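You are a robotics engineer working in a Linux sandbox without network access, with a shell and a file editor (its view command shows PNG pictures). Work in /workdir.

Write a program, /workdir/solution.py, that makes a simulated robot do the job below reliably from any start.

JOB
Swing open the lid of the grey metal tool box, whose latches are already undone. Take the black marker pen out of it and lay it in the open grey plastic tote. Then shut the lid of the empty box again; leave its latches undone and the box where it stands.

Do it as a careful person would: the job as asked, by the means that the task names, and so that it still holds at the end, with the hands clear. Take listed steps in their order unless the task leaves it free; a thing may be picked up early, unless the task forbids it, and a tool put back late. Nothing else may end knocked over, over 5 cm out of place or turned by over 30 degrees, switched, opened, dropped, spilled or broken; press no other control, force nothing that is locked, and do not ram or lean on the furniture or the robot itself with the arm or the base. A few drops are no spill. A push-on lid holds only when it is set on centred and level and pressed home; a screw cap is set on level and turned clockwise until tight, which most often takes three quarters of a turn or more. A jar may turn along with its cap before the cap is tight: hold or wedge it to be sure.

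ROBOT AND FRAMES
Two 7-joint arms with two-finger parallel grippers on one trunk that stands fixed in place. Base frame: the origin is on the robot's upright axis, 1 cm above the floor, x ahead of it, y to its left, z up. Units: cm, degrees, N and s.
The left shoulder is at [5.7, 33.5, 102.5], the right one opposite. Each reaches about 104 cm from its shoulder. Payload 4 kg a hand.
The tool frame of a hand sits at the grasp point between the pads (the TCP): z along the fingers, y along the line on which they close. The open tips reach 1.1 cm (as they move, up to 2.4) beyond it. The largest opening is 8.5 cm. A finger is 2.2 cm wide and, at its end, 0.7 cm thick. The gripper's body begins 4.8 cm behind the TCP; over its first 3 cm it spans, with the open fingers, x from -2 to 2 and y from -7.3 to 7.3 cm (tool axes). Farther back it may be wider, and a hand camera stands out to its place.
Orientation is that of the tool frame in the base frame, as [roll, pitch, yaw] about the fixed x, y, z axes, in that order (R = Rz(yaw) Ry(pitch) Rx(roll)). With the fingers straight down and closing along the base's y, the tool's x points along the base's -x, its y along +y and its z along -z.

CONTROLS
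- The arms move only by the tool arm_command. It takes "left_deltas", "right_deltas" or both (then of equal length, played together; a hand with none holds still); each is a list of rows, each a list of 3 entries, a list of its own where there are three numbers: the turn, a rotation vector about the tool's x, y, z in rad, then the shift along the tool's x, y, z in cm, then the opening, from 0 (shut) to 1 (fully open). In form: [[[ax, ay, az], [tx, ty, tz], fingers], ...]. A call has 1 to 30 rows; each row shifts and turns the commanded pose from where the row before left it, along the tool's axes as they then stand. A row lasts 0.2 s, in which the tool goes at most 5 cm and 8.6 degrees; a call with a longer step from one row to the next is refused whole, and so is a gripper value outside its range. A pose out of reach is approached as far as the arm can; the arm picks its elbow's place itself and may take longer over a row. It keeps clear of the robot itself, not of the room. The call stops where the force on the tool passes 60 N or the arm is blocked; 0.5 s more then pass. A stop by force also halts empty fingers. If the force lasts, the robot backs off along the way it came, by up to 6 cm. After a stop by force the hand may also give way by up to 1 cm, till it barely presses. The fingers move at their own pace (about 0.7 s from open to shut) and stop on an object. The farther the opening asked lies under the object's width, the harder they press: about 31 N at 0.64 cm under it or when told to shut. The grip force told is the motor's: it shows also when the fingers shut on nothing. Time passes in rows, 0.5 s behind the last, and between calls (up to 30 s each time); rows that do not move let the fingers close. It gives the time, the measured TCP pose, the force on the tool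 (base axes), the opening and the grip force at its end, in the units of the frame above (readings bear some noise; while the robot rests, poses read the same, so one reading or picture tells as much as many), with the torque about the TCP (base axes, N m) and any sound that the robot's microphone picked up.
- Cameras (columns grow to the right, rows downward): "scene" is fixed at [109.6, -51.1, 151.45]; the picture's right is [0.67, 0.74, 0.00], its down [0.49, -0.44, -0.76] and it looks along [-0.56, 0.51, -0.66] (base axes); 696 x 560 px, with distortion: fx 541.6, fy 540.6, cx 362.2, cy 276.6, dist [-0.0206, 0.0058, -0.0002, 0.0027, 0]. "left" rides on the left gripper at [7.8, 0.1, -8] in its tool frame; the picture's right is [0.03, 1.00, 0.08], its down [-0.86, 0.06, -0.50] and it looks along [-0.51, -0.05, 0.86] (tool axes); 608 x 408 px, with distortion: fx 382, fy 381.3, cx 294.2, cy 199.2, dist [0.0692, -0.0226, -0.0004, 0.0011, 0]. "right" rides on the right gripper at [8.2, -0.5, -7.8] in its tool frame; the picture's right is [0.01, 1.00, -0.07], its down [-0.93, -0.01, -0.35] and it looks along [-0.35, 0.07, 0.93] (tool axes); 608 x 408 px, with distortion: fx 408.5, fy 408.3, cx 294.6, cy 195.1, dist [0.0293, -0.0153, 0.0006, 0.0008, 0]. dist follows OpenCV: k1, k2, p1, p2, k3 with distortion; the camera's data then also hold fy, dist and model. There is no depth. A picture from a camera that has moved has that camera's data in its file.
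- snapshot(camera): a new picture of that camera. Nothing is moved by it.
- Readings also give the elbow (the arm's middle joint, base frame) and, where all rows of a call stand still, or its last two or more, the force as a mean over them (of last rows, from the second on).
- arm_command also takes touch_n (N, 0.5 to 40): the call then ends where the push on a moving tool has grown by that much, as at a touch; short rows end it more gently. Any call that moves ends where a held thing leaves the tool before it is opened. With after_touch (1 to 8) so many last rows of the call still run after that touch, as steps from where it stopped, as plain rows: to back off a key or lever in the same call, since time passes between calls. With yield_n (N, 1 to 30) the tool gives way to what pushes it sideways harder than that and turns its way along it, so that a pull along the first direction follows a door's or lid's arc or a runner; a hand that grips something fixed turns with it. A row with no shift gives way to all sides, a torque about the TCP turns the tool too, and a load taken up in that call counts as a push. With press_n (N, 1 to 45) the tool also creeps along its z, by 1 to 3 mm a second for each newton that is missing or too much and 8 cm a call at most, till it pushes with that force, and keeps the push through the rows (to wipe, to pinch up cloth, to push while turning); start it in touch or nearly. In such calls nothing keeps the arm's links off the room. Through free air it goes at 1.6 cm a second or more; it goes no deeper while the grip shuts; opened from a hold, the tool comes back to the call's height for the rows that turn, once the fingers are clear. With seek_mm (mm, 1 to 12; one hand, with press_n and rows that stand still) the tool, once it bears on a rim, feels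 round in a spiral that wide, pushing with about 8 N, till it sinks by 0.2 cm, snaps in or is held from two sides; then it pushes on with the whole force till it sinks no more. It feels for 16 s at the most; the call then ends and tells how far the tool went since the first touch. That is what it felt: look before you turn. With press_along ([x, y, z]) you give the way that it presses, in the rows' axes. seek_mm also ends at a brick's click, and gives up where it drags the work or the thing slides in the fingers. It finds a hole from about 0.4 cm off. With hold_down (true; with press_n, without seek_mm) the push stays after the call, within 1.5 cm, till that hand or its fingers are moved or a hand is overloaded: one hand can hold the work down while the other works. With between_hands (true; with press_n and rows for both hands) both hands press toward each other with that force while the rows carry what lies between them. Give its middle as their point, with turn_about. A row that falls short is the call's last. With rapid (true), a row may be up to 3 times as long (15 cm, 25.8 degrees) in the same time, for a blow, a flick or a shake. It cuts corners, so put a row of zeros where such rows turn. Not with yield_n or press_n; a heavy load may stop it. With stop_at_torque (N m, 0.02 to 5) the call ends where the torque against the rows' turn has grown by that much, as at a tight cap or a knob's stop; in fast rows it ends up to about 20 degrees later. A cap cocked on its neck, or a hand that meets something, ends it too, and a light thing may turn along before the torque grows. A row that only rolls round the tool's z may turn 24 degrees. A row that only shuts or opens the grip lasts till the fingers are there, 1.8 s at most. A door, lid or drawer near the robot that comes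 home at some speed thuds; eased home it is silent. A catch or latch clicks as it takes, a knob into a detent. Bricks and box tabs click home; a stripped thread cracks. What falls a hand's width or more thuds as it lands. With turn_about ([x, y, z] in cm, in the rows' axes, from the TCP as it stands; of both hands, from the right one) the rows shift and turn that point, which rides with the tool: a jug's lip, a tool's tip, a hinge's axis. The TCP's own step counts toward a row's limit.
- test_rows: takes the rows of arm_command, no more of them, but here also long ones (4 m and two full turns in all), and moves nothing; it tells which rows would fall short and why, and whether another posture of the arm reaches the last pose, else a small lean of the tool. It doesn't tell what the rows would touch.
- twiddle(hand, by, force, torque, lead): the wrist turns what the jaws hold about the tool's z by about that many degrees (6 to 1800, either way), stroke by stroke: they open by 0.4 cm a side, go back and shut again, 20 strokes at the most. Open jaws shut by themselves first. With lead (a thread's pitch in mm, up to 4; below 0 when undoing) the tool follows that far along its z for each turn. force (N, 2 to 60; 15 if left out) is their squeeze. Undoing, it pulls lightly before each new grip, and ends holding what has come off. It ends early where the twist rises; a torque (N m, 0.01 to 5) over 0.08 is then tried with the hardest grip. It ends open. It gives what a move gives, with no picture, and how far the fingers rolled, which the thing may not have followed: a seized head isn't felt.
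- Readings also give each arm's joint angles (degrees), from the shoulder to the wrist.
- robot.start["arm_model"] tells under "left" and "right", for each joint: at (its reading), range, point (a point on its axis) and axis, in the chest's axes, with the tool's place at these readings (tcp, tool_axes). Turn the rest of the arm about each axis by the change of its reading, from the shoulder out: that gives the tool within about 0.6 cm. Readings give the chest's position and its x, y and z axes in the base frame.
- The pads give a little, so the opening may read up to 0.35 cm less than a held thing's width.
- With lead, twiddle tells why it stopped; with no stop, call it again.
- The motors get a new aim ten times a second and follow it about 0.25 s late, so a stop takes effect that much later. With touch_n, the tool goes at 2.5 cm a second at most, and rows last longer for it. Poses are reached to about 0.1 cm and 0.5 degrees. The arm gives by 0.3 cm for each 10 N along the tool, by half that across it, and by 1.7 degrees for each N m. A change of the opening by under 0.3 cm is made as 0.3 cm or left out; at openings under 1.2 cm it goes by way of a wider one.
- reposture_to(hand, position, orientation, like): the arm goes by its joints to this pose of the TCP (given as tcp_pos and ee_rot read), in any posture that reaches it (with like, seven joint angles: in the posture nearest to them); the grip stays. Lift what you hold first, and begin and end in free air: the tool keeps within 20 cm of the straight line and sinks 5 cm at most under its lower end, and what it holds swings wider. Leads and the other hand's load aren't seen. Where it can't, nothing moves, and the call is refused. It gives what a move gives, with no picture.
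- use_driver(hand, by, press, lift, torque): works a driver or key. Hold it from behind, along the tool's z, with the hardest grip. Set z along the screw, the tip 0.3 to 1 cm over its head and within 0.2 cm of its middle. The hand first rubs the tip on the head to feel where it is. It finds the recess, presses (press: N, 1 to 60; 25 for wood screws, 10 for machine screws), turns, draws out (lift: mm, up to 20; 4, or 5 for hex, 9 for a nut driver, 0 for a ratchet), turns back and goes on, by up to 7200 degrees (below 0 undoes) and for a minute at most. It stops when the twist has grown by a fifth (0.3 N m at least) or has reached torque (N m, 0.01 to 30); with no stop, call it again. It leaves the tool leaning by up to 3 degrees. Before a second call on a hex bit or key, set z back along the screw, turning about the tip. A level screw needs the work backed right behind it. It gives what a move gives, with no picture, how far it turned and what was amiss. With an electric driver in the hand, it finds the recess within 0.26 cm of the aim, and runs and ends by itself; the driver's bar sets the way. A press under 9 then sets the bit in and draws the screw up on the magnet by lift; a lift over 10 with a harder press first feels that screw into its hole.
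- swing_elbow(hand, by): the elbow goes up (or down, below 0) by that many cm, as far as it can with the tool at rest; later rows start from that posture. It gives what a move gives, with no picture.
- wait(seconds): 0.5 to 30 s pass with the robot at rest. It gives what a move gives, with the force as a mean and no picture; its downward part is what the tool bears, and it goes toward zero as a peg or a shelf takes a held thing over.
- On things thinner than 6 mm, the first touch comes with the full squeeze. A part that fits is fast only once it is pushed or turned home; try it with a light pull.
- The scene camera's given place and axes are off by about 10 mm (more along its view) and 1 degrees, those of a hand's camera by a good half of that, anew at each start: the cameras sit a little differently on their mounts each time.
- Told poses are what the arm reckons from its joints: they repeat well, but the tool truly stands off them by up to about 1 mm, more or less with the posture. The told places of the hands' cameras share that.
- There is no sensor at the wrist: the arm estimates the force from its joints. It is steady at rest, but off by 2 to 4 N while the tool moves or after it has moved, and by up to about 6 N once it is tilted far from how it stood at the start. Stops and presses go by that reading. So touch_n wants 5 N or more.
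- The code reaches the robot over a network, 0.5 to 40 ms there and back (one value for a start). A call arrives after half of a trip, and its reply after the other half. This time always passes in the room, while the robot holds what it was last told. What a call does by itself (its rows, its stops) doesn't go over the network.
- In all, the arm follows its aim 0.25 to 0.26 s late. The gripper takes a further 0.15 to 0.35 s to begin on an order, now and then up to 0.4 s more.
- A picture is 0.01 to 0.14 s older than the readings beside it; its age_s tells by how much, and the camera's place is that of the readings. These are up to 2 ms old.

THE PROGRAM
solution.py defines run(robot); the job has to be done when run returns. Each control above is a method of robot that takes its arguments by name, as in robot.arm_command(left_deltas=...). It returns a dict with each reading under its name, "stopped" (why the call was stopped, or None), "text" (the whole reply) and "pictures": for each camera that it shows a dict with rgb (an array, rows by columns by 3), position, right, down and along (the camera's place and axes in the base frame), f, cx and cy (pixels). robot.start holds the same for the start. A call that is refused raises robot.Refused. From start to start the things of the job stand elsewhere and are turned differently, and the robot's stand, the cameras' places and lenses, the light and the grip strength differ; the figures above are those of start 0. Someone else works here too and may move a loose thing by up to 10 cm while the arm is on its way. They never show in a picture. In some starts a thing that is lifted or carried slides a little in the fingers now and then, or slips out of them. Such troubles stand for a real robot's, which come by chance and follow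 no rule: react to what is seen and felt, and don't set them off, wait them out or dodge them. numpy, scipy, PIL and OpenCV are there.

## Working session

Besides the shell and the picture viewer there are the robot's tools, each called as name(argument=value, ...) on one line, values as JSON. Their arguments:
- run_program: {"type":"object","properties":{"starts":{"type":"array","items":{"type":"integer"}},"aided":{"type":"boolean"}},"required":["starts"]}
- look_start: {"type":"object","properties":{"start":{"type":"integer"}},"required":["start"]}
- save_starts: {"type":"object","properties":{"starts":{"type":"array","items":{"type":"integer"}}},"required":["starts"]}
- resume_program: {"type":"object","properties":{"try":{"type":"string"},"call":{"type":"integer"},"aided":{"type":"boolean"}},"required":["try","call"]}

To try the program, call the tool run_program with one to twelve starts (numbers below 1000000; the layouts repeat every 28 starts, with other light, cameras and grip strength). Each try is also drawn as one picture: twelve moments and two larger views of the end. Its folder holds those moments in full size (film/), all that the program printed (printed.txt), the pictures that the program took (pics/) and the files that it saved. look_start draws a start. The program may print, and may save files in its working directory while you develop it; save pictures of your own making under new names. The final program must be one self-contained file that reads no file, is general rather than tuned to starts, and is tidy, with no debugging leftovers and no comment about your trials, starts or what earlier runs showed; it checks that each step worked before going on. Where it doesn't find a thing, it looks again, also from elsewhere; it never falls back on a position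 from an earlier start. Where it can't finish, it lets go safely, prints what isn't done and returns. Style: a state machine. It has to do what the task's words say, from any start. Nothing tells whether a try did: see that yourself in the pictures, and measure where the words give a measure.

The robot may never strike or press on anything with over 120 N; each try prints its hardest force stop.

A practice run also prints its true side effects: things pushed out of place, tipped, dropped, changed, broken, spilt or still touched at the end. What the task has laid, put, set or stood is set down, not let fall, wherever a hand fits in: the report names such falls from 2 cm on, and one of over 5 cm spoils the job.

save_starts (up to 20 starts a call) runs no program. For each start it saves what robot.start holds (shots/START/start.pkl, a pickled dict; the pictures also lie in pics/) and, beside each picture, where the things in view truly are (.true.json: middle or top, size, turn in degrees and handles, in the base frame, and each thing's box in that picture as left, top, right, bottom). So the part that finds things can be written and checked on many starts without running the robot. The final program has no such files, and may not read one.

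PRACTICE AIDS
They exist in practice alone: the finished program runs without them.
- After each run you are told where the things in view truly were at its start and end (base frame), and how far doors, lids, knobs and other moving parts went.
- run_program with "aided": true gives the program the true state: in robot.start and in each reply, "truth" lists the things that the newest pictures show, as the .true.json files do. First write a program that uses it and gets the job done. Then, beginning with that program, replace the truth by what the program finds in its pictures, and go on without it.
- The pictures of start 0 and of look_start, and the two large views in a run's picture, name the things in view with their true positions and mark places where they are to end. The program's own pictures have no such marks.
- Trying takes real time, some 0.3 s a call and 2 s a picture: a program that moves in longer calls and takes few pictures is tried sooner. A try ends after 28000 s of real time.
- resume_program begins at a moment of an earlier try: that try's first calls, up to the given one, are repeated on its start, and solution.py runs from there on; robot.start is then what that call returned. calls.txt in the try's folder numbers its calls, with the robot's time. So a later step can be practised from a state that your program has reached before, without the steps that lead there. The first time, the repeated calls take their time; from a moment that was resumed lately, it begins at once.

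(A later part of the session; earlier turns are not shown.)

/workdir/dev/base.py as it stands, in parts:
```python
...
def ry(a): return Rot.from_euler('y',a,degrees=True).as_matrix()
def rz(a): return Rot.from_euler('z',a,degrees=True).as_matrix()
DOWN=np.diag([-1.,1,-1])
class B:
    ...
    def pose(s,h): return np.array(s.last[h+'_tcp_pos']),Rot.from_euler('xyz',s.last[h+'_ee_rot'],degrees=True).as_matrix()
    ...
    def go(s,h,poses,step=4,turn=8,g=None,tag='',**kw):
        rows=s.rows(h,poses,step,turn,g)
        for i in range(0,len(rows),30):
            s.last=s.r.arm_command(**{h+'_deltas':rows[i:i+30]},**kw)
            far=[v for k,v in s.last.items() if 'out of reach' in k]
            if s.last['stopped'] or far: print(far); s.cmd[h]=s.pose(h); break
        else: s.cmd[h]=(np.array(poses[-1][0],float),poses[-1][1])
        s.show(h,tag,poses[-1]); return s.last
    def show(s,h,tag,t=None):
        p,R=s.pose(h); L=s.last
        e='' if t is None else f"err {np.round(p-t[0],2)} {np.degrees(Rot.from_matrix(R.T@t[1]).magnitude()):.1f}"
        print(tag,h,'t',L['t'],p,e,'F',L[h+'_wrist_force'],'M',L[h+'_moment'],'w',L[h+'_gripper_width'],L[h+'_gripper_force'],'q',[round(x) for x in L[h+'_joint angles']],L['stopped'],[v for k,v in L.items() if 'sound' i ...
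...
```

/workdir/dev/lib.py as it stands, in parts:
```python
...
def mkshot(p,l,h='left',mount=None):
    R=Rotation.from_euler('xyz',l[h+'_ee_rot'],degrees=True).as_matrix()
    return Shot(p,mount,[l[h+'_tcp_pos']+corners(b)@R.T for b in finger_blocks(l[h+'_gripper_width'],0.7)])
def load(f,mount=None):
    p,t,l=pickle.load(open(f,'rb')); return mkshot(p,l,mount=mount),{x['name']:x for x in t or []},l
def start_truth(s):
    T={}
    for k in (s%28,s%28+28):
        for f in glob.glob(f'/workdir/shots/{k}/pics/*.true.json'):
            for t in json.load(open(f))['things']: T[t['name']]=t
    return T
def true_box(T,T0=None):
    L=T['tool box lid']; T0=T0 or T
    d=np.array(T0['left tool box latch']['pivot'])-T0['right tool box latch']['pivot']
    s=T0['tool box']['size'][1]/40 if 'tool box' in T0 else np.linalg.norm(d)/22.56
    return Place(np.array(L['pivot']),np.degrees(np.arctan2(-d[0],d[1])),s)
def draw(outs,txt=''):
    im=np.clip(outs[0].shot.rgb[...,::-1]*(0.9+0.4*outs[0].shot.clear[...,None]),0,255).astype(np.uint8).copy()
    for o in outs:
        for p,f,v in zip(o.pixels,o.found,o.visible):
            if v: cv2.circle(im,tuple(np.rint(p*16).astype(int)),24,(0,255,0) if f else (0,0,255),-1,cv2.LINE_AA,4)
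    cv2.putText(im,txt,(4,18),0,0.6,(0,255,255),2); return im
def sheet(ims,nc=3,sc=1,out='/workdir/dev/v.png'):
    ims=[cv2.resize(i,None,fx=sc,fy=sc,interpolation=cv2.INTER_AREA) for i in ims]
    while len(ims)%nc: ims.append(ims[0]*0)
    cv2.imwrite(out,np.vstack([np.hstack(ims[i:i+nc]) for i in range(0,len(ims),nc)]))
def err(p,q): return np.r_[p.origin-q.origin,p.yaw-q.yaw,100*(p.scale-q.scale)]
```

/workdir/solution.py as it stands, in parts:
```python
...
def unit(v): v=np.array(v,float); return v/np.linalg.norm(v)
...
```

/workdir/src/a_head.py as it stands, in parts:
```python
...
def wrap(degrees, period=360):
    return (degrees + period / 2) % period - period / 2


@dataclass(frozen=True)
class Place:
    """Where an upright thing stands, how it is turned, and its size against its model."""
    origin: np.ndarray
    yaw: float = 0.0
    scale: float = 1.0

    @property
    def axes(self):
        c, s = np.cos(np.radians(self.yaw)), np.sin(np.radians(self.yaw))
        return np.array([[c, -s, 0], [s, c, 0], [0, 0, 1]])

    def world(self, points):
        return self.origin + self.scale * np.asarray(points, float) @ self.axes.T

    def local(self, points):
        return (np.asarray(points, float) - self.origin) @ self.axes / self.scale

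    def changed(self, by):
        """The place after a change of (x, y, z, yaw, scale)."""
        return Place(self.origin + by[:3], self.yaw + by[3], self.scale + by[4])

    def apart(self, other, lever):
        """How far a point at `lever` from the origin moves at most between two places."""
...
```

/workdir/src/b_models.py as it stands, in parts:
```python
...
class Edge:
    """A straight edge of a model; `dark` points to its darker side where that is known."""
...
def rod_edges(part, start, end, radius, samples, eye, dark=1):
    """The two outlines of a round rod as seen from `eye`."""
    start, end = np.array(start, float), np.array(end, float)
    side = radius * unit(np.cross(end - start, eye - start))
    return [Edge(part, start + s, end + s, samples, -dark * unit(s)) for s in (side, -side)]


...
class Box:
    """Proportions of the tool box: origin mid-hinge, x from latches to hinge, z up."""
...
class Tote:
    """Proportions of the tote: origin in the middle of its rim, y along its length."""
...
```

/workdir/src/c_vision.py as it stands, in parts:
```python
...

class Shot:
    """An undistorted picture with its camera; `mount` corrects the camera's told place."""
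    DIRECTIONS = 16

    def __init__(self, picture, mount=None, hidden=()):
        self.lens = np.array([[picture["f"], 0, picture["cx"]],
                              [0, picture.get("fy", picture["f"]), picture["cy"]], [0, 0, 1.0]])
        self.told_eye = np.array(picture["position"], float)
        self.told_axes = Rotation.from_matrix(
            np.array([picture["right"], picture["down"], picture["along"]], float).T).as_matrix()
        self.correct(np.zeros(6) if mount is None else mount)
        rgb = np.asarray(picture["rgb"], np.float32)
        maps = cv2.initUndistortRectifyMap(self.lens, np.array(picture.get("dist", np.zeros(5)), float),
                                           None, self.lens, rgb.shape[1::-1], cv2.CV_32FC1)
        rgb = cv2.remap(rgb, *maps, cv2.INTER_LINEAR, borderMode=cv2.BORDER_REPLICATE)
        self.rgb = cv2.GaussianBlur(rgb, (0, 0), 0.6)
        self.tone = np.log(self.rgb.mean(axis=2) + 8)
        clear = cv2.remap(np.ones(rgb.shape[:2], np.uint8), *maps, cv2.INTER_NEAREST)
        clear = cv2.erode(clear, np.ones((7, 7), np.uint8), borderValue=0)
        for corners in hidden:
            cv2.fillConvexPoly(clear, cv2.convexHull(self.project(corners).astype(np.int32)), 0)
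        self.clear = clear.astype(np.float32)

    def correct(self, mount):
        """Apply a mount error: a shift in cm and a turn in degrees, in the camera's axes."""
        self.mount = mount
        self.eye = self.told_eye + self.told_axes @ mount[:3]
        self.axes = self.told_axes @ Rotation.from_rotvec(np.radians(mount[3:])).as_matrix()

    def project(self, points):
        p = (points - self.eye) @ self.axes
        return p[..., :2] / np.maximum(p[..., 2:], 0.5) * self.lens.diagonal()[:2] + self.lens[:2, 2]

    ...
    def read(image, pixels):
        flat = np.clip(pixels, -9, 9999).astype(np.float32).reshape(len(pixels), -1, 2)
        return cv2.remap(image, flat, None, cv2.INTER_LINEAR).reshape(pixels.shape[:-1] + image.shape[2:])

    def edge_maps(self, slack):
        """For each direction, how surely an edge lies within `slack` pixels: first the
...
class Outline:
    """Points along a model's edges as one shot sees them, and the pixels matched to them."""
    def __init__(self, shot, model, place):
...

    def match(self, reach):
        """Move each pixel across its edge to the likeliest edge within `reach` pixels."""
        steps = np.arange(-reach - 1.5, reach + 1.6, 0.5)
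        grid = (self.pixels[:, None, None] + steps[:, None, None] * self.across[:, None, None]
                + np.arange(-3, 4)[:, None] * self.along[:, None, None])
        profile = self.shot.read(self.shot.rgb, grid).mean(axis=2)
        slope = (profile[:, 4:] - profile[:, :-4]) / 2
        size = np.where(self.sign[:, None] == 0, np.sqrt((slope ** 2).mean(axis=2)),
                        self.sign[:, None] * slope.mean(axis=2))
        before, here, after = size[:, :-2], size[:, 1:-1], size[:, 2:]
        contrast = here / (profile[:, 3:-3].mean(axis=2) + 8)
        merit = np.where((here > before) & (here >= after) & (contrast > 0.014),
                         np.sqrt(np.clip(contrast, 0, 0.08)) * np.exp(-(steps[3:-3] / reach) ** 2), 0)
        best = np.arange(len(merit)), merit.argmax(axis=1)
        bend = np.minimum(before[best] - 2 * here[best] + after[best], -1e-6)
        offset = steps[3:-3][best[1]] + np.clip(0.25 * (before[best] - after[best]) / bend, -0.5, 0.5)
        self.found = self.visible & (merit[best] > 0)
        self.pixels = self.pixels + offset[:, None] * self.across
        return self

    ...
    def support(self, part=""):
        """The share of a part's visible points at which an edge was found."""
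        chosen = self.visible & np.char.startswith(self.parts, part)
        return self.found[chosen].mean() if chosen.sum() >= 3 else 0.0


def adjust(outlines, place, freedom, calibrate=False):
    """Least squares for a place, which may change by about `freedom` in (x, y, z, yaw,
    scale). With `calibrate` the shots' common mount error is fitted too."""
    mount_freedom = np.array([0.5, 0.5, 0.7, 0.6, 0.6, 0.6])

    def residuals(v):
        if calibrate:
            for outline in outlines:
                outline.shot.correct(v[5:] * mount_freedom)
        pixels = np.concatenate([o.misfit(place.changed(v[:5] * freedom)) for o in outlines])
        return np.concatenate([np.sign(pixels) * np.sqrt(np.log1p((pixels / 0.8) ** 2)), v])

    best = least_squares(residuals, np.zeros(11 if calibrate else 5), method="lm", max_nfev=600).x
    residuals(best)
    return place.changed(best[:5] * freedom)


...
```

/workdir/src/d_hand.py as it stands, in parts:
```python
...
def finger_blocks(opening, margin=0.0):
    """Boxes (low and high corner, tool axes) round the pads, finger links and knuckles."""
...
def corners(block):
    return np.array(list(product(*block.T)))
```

View /workdir/dev/v.png

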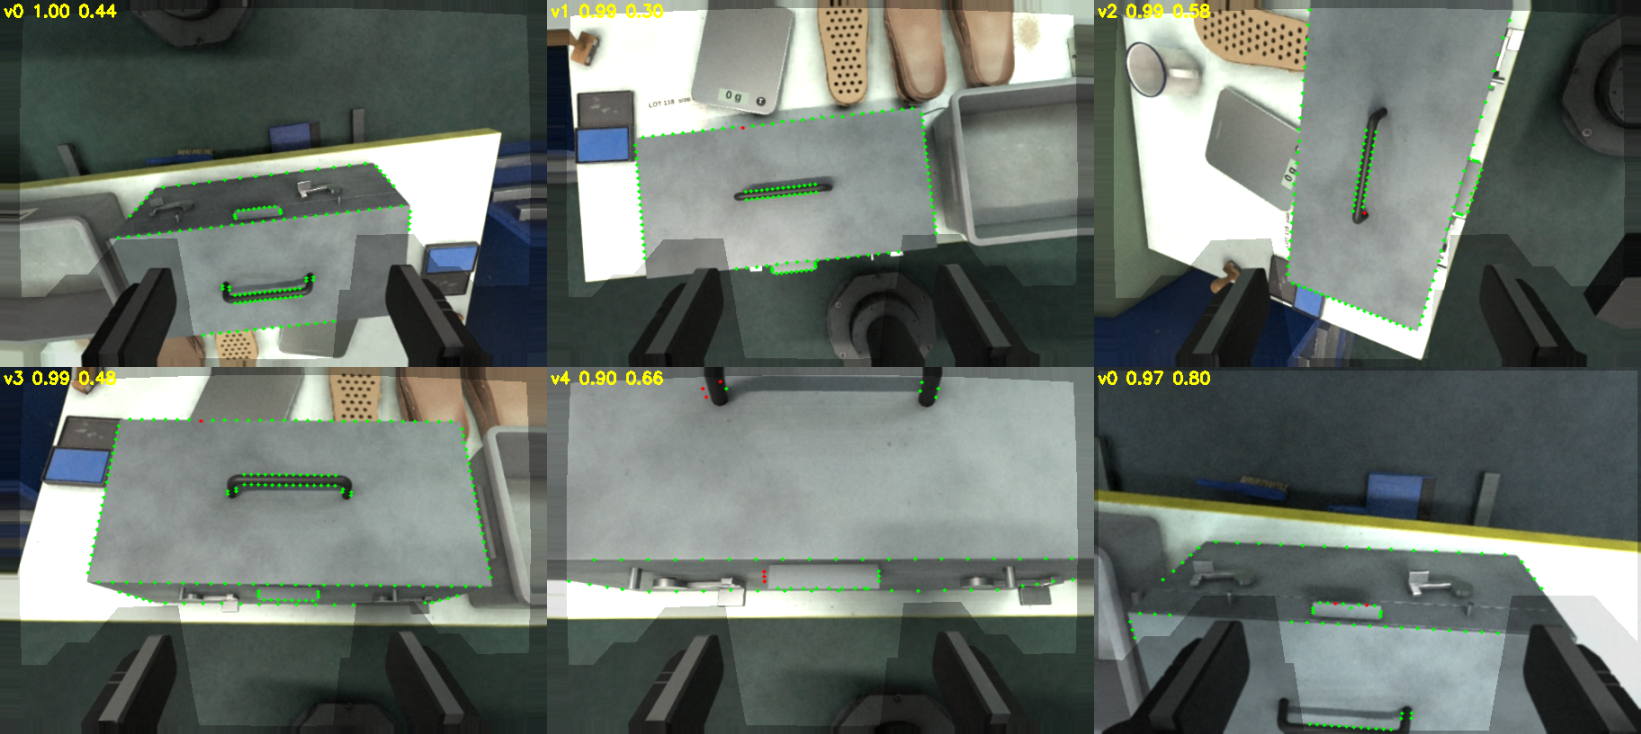

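```bash
cd /workdir; cat > /tmp/a.py <<'E'
exec(open('/workdir/dev/lib.py').read())
ims=[]
for f,m in[('runs/006_start10/v2.pkl',[-0.41,-0.03,0.08,-0.4,-0.35,-0.18]),('runs/006_start10/v0.pkl',[-0.41,-0.03,0.08,-0.4,-0.35,-0.18]),('runs/006_start7/v0.pkl',[0.28,0.48,-0.28,0.47,-0.18,0.07])]:
    s,T,l=load(f,np.array(m)); R=Rotation.from_euler('xyz',l['left_ee_rot'],degrees=True).as_matrix()
    k=3;y0=250
    im=cv2.resize((255*(s.rgb[y0:,:,::-1]/255)**0.55).astype(np.uint8),None,fx=k,fy=k,interpolation=cv2.INTER_CUBIC)
    for sg in(1,-1):
        for c in corners(np.array([(-1.1,4.25*sg,1.1-3.75),(1.1,4.95*sg,1.1)])):
            p=(s.project(l['left_tcp_pos']+R@c)-[0,y0]+.5)*k-.5; cv2.circle(im,tuple(np.rint(p).astype(int)),2,(0,0,255),-1)
    ims.append(im)
sheet(ims[1:],1)
E
python3 /tmp/a.py
```

```text
(no output)
```

View /workdir/dev/v.png

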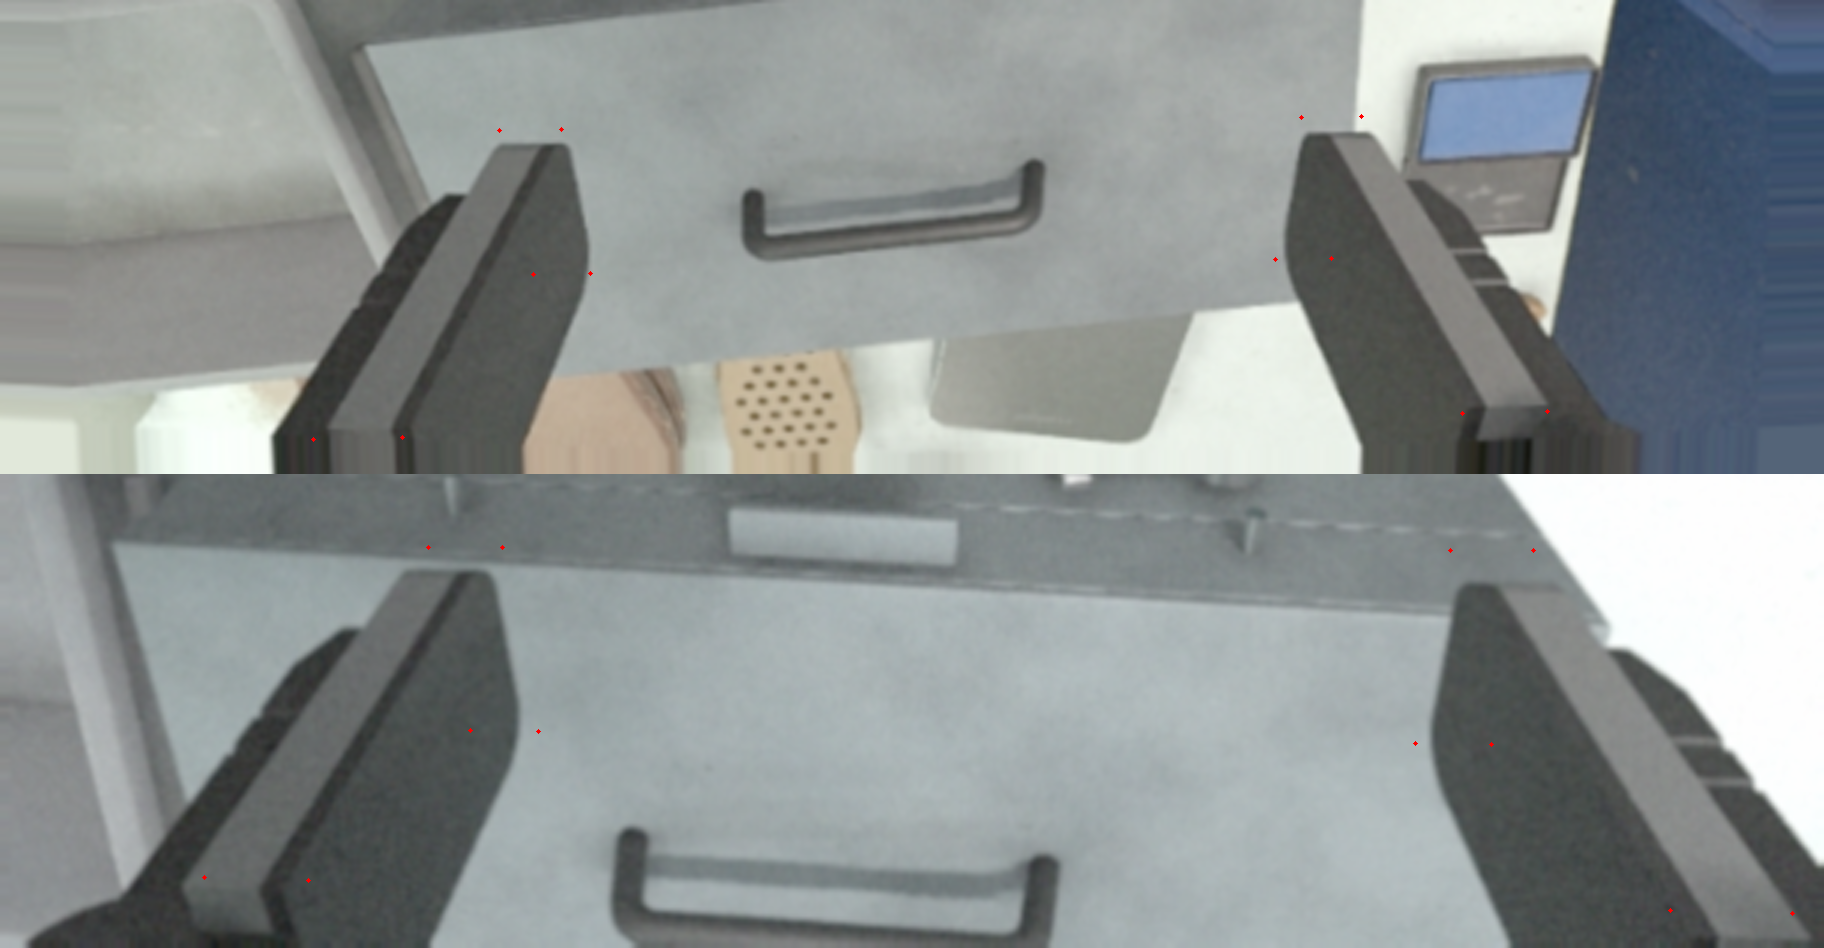

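```bash
cd /workdir; python3 - <<'E'
import re
s=open('src/a_head.py').read()
s+='''@dataclass(frozen=True)
class Pose:
    """A hand's TCP and tool axes."""
    origin: np.ndarray
    axes: np.ndarray

    def world(self, points):
        return self.origin + np.asarray(points, float) @ self.axes.T

    def local(self, points):
        return (np.asarray(points, float) - self.origin) @ self.axes

    def shifted(self, by):
        return Pose(self.origin + by, self.axes)

    def drawn_back(self, by):
        return self.shifted(-by * self.axes[:, 2])

    def at_height(self, z):
        return self.shifted((z - self.origin[2]) * Z)


'''
open('src/a_head.py','w').write(s)

s=open('src/b_models.py').read()
s+='''class Pads:
    """The fully open finger pads in the tool frame, as the hand's camera sees them."""
    SIDE, INNER, SEAM, OUTER, TIP, ROOT = 1.1, 4.26, 4.45, 5.0, 1.1, -2.65

    @classmethod
    def edges(cls, eye):
        x, tip, root, edges = cls.SIDE, cls.TIP, cls.ROOT, []
        for s in (-1, 1):
            inner, seam, outer = s * cls.INNER, s * cls.SEAM, s * cls.OUTER
            edges += [Edge("pad", (-x, inner, tip - 0.7), (-x, inner, tip - 2.6), 10, (0, s, 0)),
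                      Edge("pad", (-0.6, inner, tip), (0.7, inner, tip), 8, (0, s, 0)),
                      Edge("tip", (x, inner + 0.2 * s, tip - 0.15), (x, outer - 0.2 * s, tip - 0.15), 6, (0, 0, -1)),
                      Edge("seam", (x, seam, tip - 0.6), (x, seam, root + 0.3), 10, (0, -s, 0)),
                      Edge("back", (x, outer, tip - 1.6), (x, outer, root + 0.3), 6, (0, s, 0))]
        return edges


'''
open('src/b_models.py','w').write(s)

s=open('src/c_vision.py').read()
s=s.replace('''    """An undistorted picture with its camera; `mount` corrects the camera's told place."""''','''    """An undistorted picture with its camera, and the pose of the hand that carries it."""''')
s=s.replace("def __init__(self, picture, mount=None, hidden=()):\n","def __init__(self, picture, mount=None, hand=None, opening=None):\n        self.picture, self.hand = picture, hand\n")
s=s.replace('''        for corners in hidden:
            cv2.fillConvexPoly(clear, cv2.convexHull(self.project(corners).astype(np.int32)), 0)
''','''        for block in finger_blocks(opening, 0.5) if opening is not None else ():
            outline = self.project(hand.world(corners(block))).astype(np.int32)
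            cv2.fillConvexPoly(clear, cv2.convexHull(outline), 0)
''')
a=s.index("    def correct(self, mount):"); b=s.index("    def project(")
s=s[:a]+'''    def correct(self, error):
        """Correct the camera's told place by a shift and a turn in its own axes."""
        self.eye = self.told_eye + self.told_axes @ error[:3]
        self.axes = self.told_axes @ cv2.Rodrigues(np.radians(error[3:]))[0]

'''+s[b:]
s=s.replace('''    def match(self, reach):''','''    def scores(self, maps, place, shifts):
        """How well the outline lies on the edge maps for each of many shifts of its place."""
        shot, sign, across = self.shot, self.sign[::2], self.across[::2]
        angle = np.arctan2(across[:, 1], across[:, 0]) + np.pi * (sign < 0)
        layer = np.rint(angle / (2 * np.pi) * shot.DIRECTIONS).astype(int) % shot.DIRECTIONS
        layer += shot.DIRECTIONS * (sign == 0)
        to_image = shot.axes @ shot.lens.T
        points = ((place.world(self.points[::2]) - shot.eye) @ to_image).astype(np.float32)
        shifts = (shifts @ to_image).astype(np.float32)
        u, v, depth = (points[:, k] + shifts[:, k, None] for k in range(3))
        depth = np.maximum(depth, 1)
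        columns = np.clip(u / depth + 0.5, 0, maps.shape[2] - 1).astype(int)
        rows = np.clip(v / depth + 0.5, 0, maps.shape[1] - 1).astype(int)
        return maps[layer, rows, columns].mean(axis=1)

    def match(self, reach):''')
a=s.index("def adjust(")
s=s[:a]+'''def soften(pixels):
    """Residuals whose squares grow only slowly for stray matches."""
    return np.sign(pixels) * np.sqrt(np.log1p((pixels / 0.8) ** 2))


def refine(shot, model, place, freedom, reaches=(6, 3, 2)):
    """Fit a place to one shot; it may change by about `freedom` in (x, y, z, yaw, scale)."""
    change = np.zeros(5)
    for reach in reaches:
        outline = Outline(shot, model, place.changed(change * freedom)).match(reach)
        change = least_squares(lambda v: np.append(soften(outline.misfit(place.changed(v * freedom))), v),
                               change, method="lm", max_nfev=200).x
    return place.changed(change * freedom)


def search(shot, model, near, span, yaw_span, scales, freedom):
    """The best place of a model within `span` cm and `yaw_span` degrees of `near`, with its outline."""
    maps = shot.edge_maps(max(2, round(0.5 * shot.lens[0, 0] / np.linalg.norm(near.origin - shot.eye))))
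    steps = np.arange(-span, span + 0.1, 1.0)
    shifts = np.array([(x, y, 0) for x in steps for y in steps])
    guesses = []
    for yaw, scale in product(np.arange(-yaw_span, yaw_span + 0.1, 3.0), scales):
        place = Place(near.origin, near.yaw + yaw, scale)
        score = Outline(shot, model, place).scores(maps, place, shifts)
        guesses.append((score.max(), replace(place, origin=near.origin + shifts[score.argmax()])))
    guesses.sort(key=lambda guess: -guess[0])
    places = [refine(shot, model, place, freedom) for _, place in guesses[:10]]
    fits = [(place, Outline(shot, model, place).match(1.5)) for place in places]
    return max(fits, key=lambda fit: np.where(fit[1].visible, fit[1].found, 0.5).mean())


def find_pads(shots):
    """The outline of the open pads in the mean of some shots, where only they stay sharp."""
    mean = np.mean([shot.picture["rgb"] for shot in shots], axis=0)
    shot = Shot({**shots[-1].picture, "rgb": mean}, hand=shots[-1].hand)
    across, along = np.arange(-2.0, 2.01, 0.07), np.arange(-2.1, 2.11, 0.15)
    shifts = np.stack(np.meshgrid(across, across, along), axis=-1).reshape(-1, 3)
    score = Outline(shot, Pads.edges, shot.hand).scores(shot.edge_maps(2), shot.hand, -shifts @ shot.axes.T)
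    error = np.append(shifts[score.argmax()], np.zeros(3))

    def residuals(v):
        shot.correct(v)
        return np.append(soften(outline.misfit(shot.hand)), v / MOUNT_PLAY)

    for reach in (5, 3, 2):
        shot.correct(error)
        outline = Outline(shot, Pads.edges, shot.hand).match(reach)
        error = least_squares(residuals, error, method="lm", max_nfev=200).x
    return outline


def calibrate(outlines, pads, place):
    """Fit the camera's mount error and a thing's place to its outlines in several shots.
    Each shot's hand pose may be a little off too."""
    def errors(v):
        mount, slips = v[5:11] * MOUNT_PLAY, v[11:].reshape(-1, 6) * POSE_PLAY
        return place.changed(v[:5] * UNKNOWN), mount, slips

    def residuals(v):
        fitted, mount, slips = errors(v)
        pads.shot.correct(mount)
        for outline, slip in zip(outlines, slips):
            outline.shot.correct(mount + slip)
        pixels = [outline.misfit(fitted) for outline in outlines] + [pads.misfit(pads.shot.hand)]
        return np.append(loss(np.concatenate(pixels)), v)

    best = np.zeros(11 + 6 * len(outlines))
    for loss in (np.asarray, soften):
        best = least_squares(residuals, best, method="lm", max_nfev=2000).x
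    misfit = np.abs(residuals(best)[-6 * len(outlines):]).max()
    return *errors(best)[:2], misfit


'''
s=s.replace('''class Shot:''','''MOUNT_PLAY = np.array([0.5, 0.5, 0.7, 0.6, 0.6, 0.6])
POSE_PLAY = np.array([0.06, 0.06, 0.06, 0.12, 0.12, 0.12])
UNKNOWN = np.array([3, 3, 1, 5, 0.05])
SLIDING = np.array([3, 3, 0.02, 5, 0.0005])


class Shot:''',1)
open('src/c_vision.py','w').write(s)
s=open('dev/lib.py').read()
s=s.replace("return Shot(p,mount,[l[h+'_tcp_pos']+corners(b)@R.T for b in finger_blocks(l[h+'_gripper_width'],0.7)])","return Shot(p,mount,Pose(np.array(l[h+'_tcp_pos']),R),l[h+'_gripper_width'])")
open('dev/lib.py','w').write(s)
E
cat > dev/t1.py <<'E'
exec(open('/workdir/dev/lib.py').read())
ims=[]
for d in sys.argv[1:]:
    s=int(d.split('start')[1]); tb=true_box(start_truth(s))
    S={n:load(f'{d}/{n}.pkl')[0] for n in['v0','v1','v2','v3','v4']}
    t=time.time()
    p,o=search(S['v1'],Box.shut_edges,Place(np.array([70,22,88.])),22,30,np.arange(.86,1.15,.04),UNKNOWN)
    outs=[o]
    for n in['v0','v2','v3']:
        q,o=search(S[n],Box.shut_edges,p,12,3,[p.scale*k for k in(.97,1,1.03)],UNKNOWN); outs.append(o)
    pads=find_pads([o.shot for o in outs]); ims.append(draw([pads],f'{pads.support():.2f}')[200:])
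    p,m,e=calibrate(outs,pads,p); print(d,'joint',err(p,tb),m,e,time.time()-t)
    S['v4'].correct(m); q=refine(S['v4'],Box.shut_edges,p,SLIDING); print('  v4',err(q,tb))
    outs.append(Outline(S['v4'],Box.shut_edges,q).match(3))
    p,m,e=calibrate(outs,pads,p); print('  joint',err(p,tb),m,e)
    r=pads.misfit(pads.shot.hand)*pads.sign[pads.found]; print({k:r[pads.parts[pads.found]==k].mean().round(2).item() for k in set(pads.parts.tolist())},[o.misfit(p).std().round(2).item() for o in outs])
sheet(ims,3,1)
E
python3 dev/t1.py runs/006_*
```

```text
runs/006_start10 joint [ 0.21 -0.09 -0.25 -0.29  0.28] [-0.43 -0.    0.06 -0.22 -0.35 -0.02] 1.1219593831738006 1.5937345027923584
  v4 [ 0.18 -0.16 -0.26 -0.32  0.28]
  joint [ 0.26 -0.1  -0.34 -0.3   0.49] [-0.43  0.01  0.06 -0.16 -0.34 -0.03] 1.1842264622192764
{'tip': 0.52, 'seam': -0.15, 'back': -1.15, 'pad': 0.38} [0.29, 0.42, 0.5, 0.32, 0.68]
runs/006_start7 joint [ 0.39 -0.   -0.49 -0.04  1.08] [ 0.29  0.38 -0.04  0.5  -0.22 -0.55] 1.6675831540885242 1.8011343479156494
  v4 [ 0.45  0.06 -0.49 -0.02  1.08]
  joint [ 0.43  0.01 -0.5  -0.02  1.13] [ 0.29  0.39 -0.04  0.52 -0.21 -0.56] 1.6938616893339478
{'tip': 2.01, 'seam': -0.19, 'back': -1.2, 'pad': 0.47} [0.28, 0.61, 0.87, 0.47, 0.54]
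runs/006_start9 joint [ 0.35  0.21 -0.35  0.27  0.59] [ 0.38 -0.25  0.24  0.33  0.46 -0.32] 1.3907432488612075 1.5783681869506836
  v4 [ 0.41  0.16 -0.36  0.28  0.59]
  joint [ 0.44  0.18 -0.44  0.26  0.82] [ 0.38 -0.24  0.23  0.39  0.45 -0.31] 1.7722486868508642
{'tip': 0.47, 'seam': -0.66, 'back': -0.46, 'pad': 0.13} [0.39, 0.43, 0.51, 0.52, 0.66]
```

View /workdir/dev/v.png

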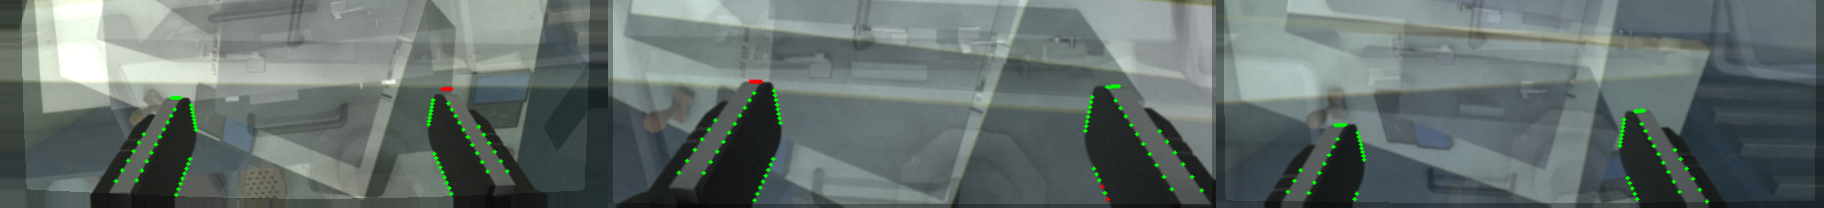

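```bash
cd /workdir; cat > dev/e5.py <<'E'
def run(robot):
    b=B(robot)
    for rows in ([[[0,0,0],[-5,0,0],1]],[[[0,0,-3],[-5,0,0],1],[[0,0,0],[60,0,0],1]],[[[0,0,1],[0,0,0],1]]):
        print(robot.test_rows(left_deltas=rows))
    p,R=b.pose('right'); sh=np.array([5.7,-33.5,0]); az=np.degrees(np.arctan2(*(p-sh)[1::-1]))
    b.go('right',[(sh+rz(a)@(p-sh),rz(a)@R) for a in np.linspace(0,-35-az,8)[1:]])
    b.last=robot.reposture_to(hand='left',position=[52,22,124],orientation=Rot.from_matrix(ry(-28)@rz(180)@DOWN).as_euler('xyz',degrees=True).tolist(),like=[-20,15,-50,75,20,75,-25]); b.show('left','rep')
E
cat dev/base.py dev/e5.py > solution.py
cat >> src/b_models.py <<'E'
@dataclass(frozen=True)
class Marker:
    """The pen's middle and the way to its cap; its barrel is white, cap and end plug are black."""
    middle: np.ndarray
    axis: np.ndarray
    HALF, RADIUS, CAP_FROM, PLUG_TO = 6.75, 0.87, 2.0, -5.95

    def points(self):
        return self.middle + np.linspace(-1, 1, 9)[:, None] * (self.HALF - self.RADIUS) * self.axis

    @classmethod
    def edges(cls, eye):
        edges = rod_edges("cap", (cls.CAP_FROM + 0.3, 0, 0), (cls.HALF - 0.6, 0, 0), cls.RADIUS, 8, eye)
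        edges += rod_edges("barrel", (cls.PLUG_TO + 0.3, 0, 0), (cls.CAP_FROM - 0.3, 0, 0),
                           cls.RADIUS - 0.07, 12, eye, dark=-1)
        near = 0.9 * cls.RADIUS * unit(eye * (0, 1, 1))
        side = 0.35 * unit(np.cross(near, X))
        return edges + [Edge("band", x * X + near - side, x * X + near + side, 4, np.sign(x) * X)
                        for x in (cls.CAP_FROM, cls.PLUG_TO)]


E
cat >> src/c_vision.py <<'E'
def level_grid(place, half_x, half_y, cell):
    """Points of a level grid round a place, rows along its y and columns along its x."""
    x, y = np.meshgrid(np.arange(-half_x, half_x, cell), np.arange(-half_y, half_y, cell))
    return place.world(np.stack([x, y, np.zeros_like(x)], axis=-1))


def spot_marker(shot, centre, radius, allowed):
    """The likeliest level pen within `radius` of `centre`, at its height, and its score."""
    cell, best = 0.25, (-np.inf, None)
    for heading in range(0, 180, 5):
        grid = level_grid(Place(centre, heading), radius + Marker.HALF, radius + 3, cell)
        tone = shot.read(shot.tone, shot.project(grid))
        seen = cv2.blur(shot.read(shot.clear, shot.project(grid)), (round(12 / cell), 5)) > 0.9
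        strip, dot = cv2.blur(tone, (13, 3)), cv2.blur(tone, (3, 3))
        usable = seen & allowed(grid)
        for way in (1, -1):
            def at(image, along, across=0.0):
                return np.roll(image, (-round(across / cell), -round(way * along / cell)), (0, 1))

            cap, barrel = at(strip, 4.3), np.minimum(at(strip, 0), at(strip, -4))
            beside_cap = np.minimum(at(strip, 4.3, -1.8), at(strip, 4.3, 1.8))
            beside_barrel = np.maximum(at(strip, -2, -1.5), at(strip, -2, 1.5))
            score = (np.minimum(np.minimum(barrel - cap, at(dot, 1.25) - at(dot, 2.75)), 1.2)
                     + np.minimum(beside_cap - cap, 0.6) + np.minimum(barrel - beside_barrel, 0.6)
                     + 0.5 * np.minimum(at(dot, -5.25) - at(dot, -6.35), 0.8) + 0.1 * (barrel - cap))
            score[~usable] = -np.inf
            if score.max() > best[0]:
                index = np.unravel_index(score.argmax(), score.shape)
                best = score.max(), Place(grid[index], heading + 90 * (1 - way))
    return best


def find_marker(shot, centre, radius, allowed):
    """The pen if it lies near `centre` at that height where `allowed`, else None."""
    score, place = spot_marker(shot, centre, radius, allowed)
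    if score < 1.5:
        return None
    place = refine(shot, Marker.edges, place, np.array([0.5, 0.5, 0.02, 4, 0.01]), (4, 3, 2))
    return Marker(place.origin, place.axes[:, 0])


def find_clutter(shot, tote, floor_z):
    """Things in the tote, as rows of (x, y) in the tote's frame and a height above its floor.
    A long patch is a tool lying flat; a short one may be a tool standing on its end."""
    cell = 0.25
    floor = replace(tote, origin=np.append(tote.origin[:2], floor_z + 0.5))
    grid = level_grid(floor, Tote.FLOOR_X + 2, Tote.FLOOR_Y + 2, cell)
    local = tote.local(grid)
    tone = cv2.GaussianBlur(shot.read(shot.tone, shot.project(grid)), (0, 0), 0.5)
    smooth = cv2.medianBlur(np.clip((tone - 2) * 70, 0, 255).astype(np.uint8), 17) / 70 + 2
    inside = (np.abs(local[..., :2]) < (Tote.FLOOR_X, Tote.FLOOR_Y)).all(axis=-1)
    inside &= shot.read(shot.clear, shot.project(grid)) > 0.99
    odd = np.abs(tone - smooth) * inside
    patches = cv2.morphologyEx((odd > 0.1).astype(np.uint8), cv2.MORPH_CLOSE, np.ones((7, 7), np.uint8))
    count, labels = cv2.connectedComponents(patches)
    rows = [np.zeros((0, 3))]
    for patch in (labels == k for k in range(1, count)):
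        if (odd[patch] > 0.2).sum() >= 5:
            cells = np.unique(np.rint(local[patch][:, :2]), axis=0)
            height = 5.0 if np.linalg.norm(np.ptp(cells, axis=0)) > 13 else 21.0
            rows.append(np.column_stack([cells, np.full(len(cells), height)]))
    return np.concatenate(rows)


E
cat > dev/t2.py <<'E'
exec(open('/workdir/dev/lib.py').read())
ims=[]
M={'10':[-0.43,0.01,0.06,-0.16,-0.34,-0.03],'7':[0.29,0.39,-0.04,0.52,-0.21,-0.56],'9':[0.38,-0.24,0.23,0.39,0.45,-0.31]}
for k,m in M.items():
    d=f'runs/006_start{k}'; m=np.array(m)
    for n in['t1','t2']:
        s,T,l=load(f'{d}/{n}.pkl',m); t=T['grey tote']; tt=Place(np.array(t['centre'][:2]+[t['foot_top_z'][1]]),wrap(t['yaw']+90,180),t['size'][0]/35.5)
        t0=time.time()
        p,o=search(s,Tote.edges,Place(np.array([62,-20,t['foot_top_z'][0]+Tote.HEIGHT])),20,30,np.arange(.88,1.13,.03),np.array([3,3,.3,5,.05]))
        r=o.misfit(p); c=find_clutter(s,p,t['foot_top_z'][0]+.35)
        print(n,err(p,tt),o.support(),r.std(),time.time()-t0); im=draw([o])
        for x,y,h in list(c)+[(a*Tote.FLOOR_X,b*Tote.FLOOR_Y,0) for a in(-1,1) for b in(-1,1)]:
            w=p.world([x,y,0]); w[2]=t['foot_top_z'][0]+.35+.5*(h>0); cv2.circle(im,tuple(s.project(w).astype(int)),2,(255,0,0) if h>6 else (255,255,0),-1)
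        ims.append(im)
    for n in['o2','m1','m2','m8','t2','o3']:
        s,T2,l=load(f'{d}/{n}.pkl',m); mk=T2.get('marker pen'); t0=time.time()
        c=np.append(s.eye[:2],t['foot_top_z'][0]+1.3); al=lambda g:np.ones(g.shape[:2],bool)
        sc=spot_marker(s,c,25,al); f=find_marker(s,c,25,al)
        print('  ',n,round(sc[0],2),f and mk and (f.middle-mk['centre'],round(np.degrees(np.arctan2(f.axis[1],f.axis[0]))-mk['yaw'],1)),round(time.time()-t0,1))
sheet(ims,3,0.9)
E
python3 dev/t2.py
```

```text
t1 [ 0.18 -0.15 -0.51 -0.72  1.54] 1.0 0.49460742327582885 0.574315071105957
t2 [ 0.18 -0.06 -0.51 -0.75  1.89] 1.0 0.6693714197821367 0.5844786167144775
   o2 2.96 (array([ 0.01,  0.03, -0.  ]), np.float64(-0.1)) 0.3
   m1 2.96 (array([ 0.1 , -0.06, -0.  ]), np.float64(-0.3)) 0.3
   m2 1.86 (array([ 1.46, -8.62, -0.  ]), np.float64(179.7)) 0.3
   m8 2.95 (array([-0.12, -0.08, -0.  ]), np.float64(-6.6)) 0.3
   t2 2.95 (array([-0.17,  0.01, -0.  ]), np.float64(-6.3)) 0.4
   o3 2.61 (array([ 4.19, 68.47, -0.  ]), np.float64(68.6)) 0.3
t1 [ 0.29 -0.43 -0.8  -0.21  2.02] 0.9858156028368794 0.6108488953848423 0.5864787101745605
t2 [ 0.22 -0.17 -0.69 -0.13  2.39] 0.9528301886792453 0.8447212152994293 0.5778970718383789
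   o2 2.8 (array([ 0.19,  0.08, -0.  ]), np.float64(-0.0)) 0.3
   m1 2.77 (array([ 0.11, -0.03, -0.  ]), np.float64(0.4)) 0.3
   m2 1.87 (array([-2.64, -6.15,  0.  ]), np.float64(137.5)) 0.3
   m8 2.06 (array([ 28.34, -12.74,  -0.1 ]), np.float64(80.1)) 0.3
   t2 2.85 (array([ 0.16,  0.11, -0.1 ]), np.float64(-0.3)) 0.3
   o3 2.61 (array([17.62, 66.41, -0.1 ]), np.float64(72.9)) 0.3
t1 [ 0.39  0.   -0.41  0.54  1.39] 0.9652777777777778 0.4543318066408262 0.5629177093505859
t2 [ 0.5   0.05 -0.4   0.51  2.04] 0.9694656488549618 0.6593210645157758 0.5804417133331299
   o2 2.94 (array([ 0.28,  0.4 , -0.  ]), np.float64(0.9)) 0.3
   m1 2.9 (array([ 0.31,  0.07, -0.  ]), np.float64(2.2)) 0.4
   m2 1.93 (array([-2.85, -7.81, -0.  ]), np.float64(154.8)) 0.3
   m8 2.77 (array([0.38, 0.17, 0.1 ]), np.float64(-0.7)) 0.4
   t2 2.86 (array([0.59, 0.18, 0.1 ]), np.float64(-0.7)) 0.4
   o3 2.55 (array([21.62, 61.43,  0.1 ]), np.float64(68.0)) 0.4
```

run_program(starts=[10], aided=true)

```text
start 10: the program ran to its end; ended at 14 s after 5 calls; force stops 0; side effects: none; picture: runs/007_start10/film.png
truly, at the start (base frame, cm): tool box lid middle [56.4, 29.3, 92.1], turned to -0.0 degrees (shut 0.0, open 105.0); grey tote middle [62.6, -14.3, 82.0], turned -83.0 degrees; right tool box latch middle [47.5, 14.0, 85.8], turned to 80.0 degrees (shut 0.0, open 80.0); left tool box latch middle [44.8, 37.3, 85.8], turned to 80.0 degrees (shut 0.0, open 80.0)
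truly, at the end (base frame, cm): tool box lid middle [56.4, 29.3, 92.1], turned to -0.0 degrees (shut 0.0, open 105.0); grey tote middle [62.6, -14.3, 82.0], turned -83.0 degrees; perforated right midsole middle [65.3, -70.9, 91.3], turned -48.0 degrees; untrimmed right sole middle [66.5, -71.3, 88.5], turned 116.0 degrees; untrimmed left sole middle [66.9, -57.1, 85.7], turned -77.0 degrees; untrimmed left sole middle [66.6, -70.9, 85.7], turned -76.0 degrees; right tool box latch middle [47.5, 14.0, 85.8], turned to 80.0 degrees (shut 0.0, open 80.0); untrimmed left sole middle [67.5, -57.3, 82.9], turned -81.0 degrees; untrimmed right sole middle [65.6, -73.2, 82.9], turned 101.0 degrees; untrimmed left sole middle [67.3, -57.4, 80.1], turned -78.0 degrees; left tool box latch middle [44.8, 37.3, 85.8], turned to 80.0 degrees (shut 0.0, open 80.0); untrimmed right sole middle [66.7, -74.1, 80.1], turned 94.0 degrees; untrimmed left sole middle [67.1, -57.3, 77.3], turned -81.0 degrees; untrimmed right sole middle [64.5, -74.0, 77.3], turned 90.0 degrees
truly, parts that move: tool box lid turns from 0 (shut) to 105 (open) degrees: -0 at the start, -0 to -0 on the way, -0 at the end; right tool box latch turns from 0 (shut) to 80 (open) degrees: 80 at the start, 80 to 80 on the way, 80 at the end; left tool box latch turns from 0 (shut) to 80 (open) degrees: 80 at the start, 80 to 80 on the way, 80 at the end
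 39.1 cm and 0.0 degrees; no clear posture reaches the last pose from here)', 'left hand would fall short': 'row 2 (row 2: joint 6 at its end (1 is at the shoulder); short by 39.1 cm and 0.0 degrees; no clear posture reaches the last pose from here)', 'truth': [{'name': 'tool box lid', 'centre': [56.4, 29.3, 92.1], 'handles': [[56.5, 29.3, 96.0]], 'moves': 'turns', 'axis': [-0.12, 0.99, 0.0], 'pivot': [66.8, 30.5, 88.6], 'now': -0.0, 'shut_open': [0.0, 105.0]}, {'name': 'grey tote', 'centre': [62.6, -14.3, 82.0], 'size': [33.5, 25.1, 12.4], 'yaw': -83.0, 'tilt': 0, 'foot_top_z': [75.8, 88.2]}, {'name': 'right tool box latch', 'centre': [47.5, 14.0, 85.8], 'handles': [[46.9, 11.8, 85.6]], 'moves': 'turns', 'axis': [0.99, 0.12, 0.0], 'pivot': [47.6, 16.5, 85.9], 'now': 80.0, 'shut_open': [0.0, 80.0]}, {'name': 'left tool box latch', 'centre': [44.8, 37.3, 85.8], 'handles': [[44.2, 35.1, 85.6]], 'moves': 'turns', 'axis': [0.99, 0.12, 0.0], 'pivot': [44.9, 39.8, 85.9], 'now': 80.0, 'shut_open': [0.0, 80.0]}], 'pictures': {}}
{'stopped': None, 'text': 'left hand would fall short: row 1 (row 1: joint 6, 7 at its end (1 is at the shoulder); short by 0.1 cm and 3.0 degrees; another posture of the arm reaches the last pose)', 'left hand would fall short': 'row 1 (row 1: joint 6, 7 at its end (1 is at the shoulder); short by 0.1 cm and 3.0 degrees; another posture of the arm reaches the last pose)', 'truth': [{'name': 'tool box lid', 'centre': [56.4, 29.3, 92.1], 'handles': [[56.5, 29.3, 96.0]], 'moves': 'turns', 'axis': [-0.12, 0.99, 0.0], 'pivot': [66.8, 30.5, 88.6], 'now': -0.0, 'shut_open': [0.0, 105.0]}, {'name': 'grey tote', 'centre': [62.6, -14.3, 82.0], 'size': [33.5, 25.1, 12.4], 'yaw': -83.0, 'tilt': 0, 'foot_top_z': [75.8, 88.2]}, {'name': 'right tool box latch', 'centre':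 [47.5, 14.0, 85.8], 'handles': [[46.9, 11.8, 85.6]], 'moves': 'turns', 'axis': [0.99, 0.12, 0.0], 'pivot': [47.6, 16.5, 85.9], 'now': 80.0, 'shut_open': [0.0, 80.0]}, {'name': 'left tool box latch', 'centre': [44.8, 37.3, 85.8], 'handles': [[44.2, 35.1, 85.6]], 'moves': 'turns', 'axis': [0.99, 0.12, 0.0], 'pivot': [44.9, 39.8, 85.9], 'now': 80.0, 'shut_open': [0.0, 80.0]}], 'pictures': {}}
 right t 4.8 [ 42.19 -59.08 112.44] err [-0.03 -0.01  0.08] 0.2 F [0.4, 1.1, -0.8] M [-0.2, 0.15, 0.08] w 8.53 0.1 q [-15, 19, 32, 71, -10, 92, 146] None [] [-0.0]
rep left t 14.1 [ 52.07  22.01 123.97]  F [1.9, -1.8, 0.4] M [0.17, 0.3, 0.25] w 8.53 0.1 q [-26, 8, -53, 73, 18, 77, -26] None [] [-0.0]
```

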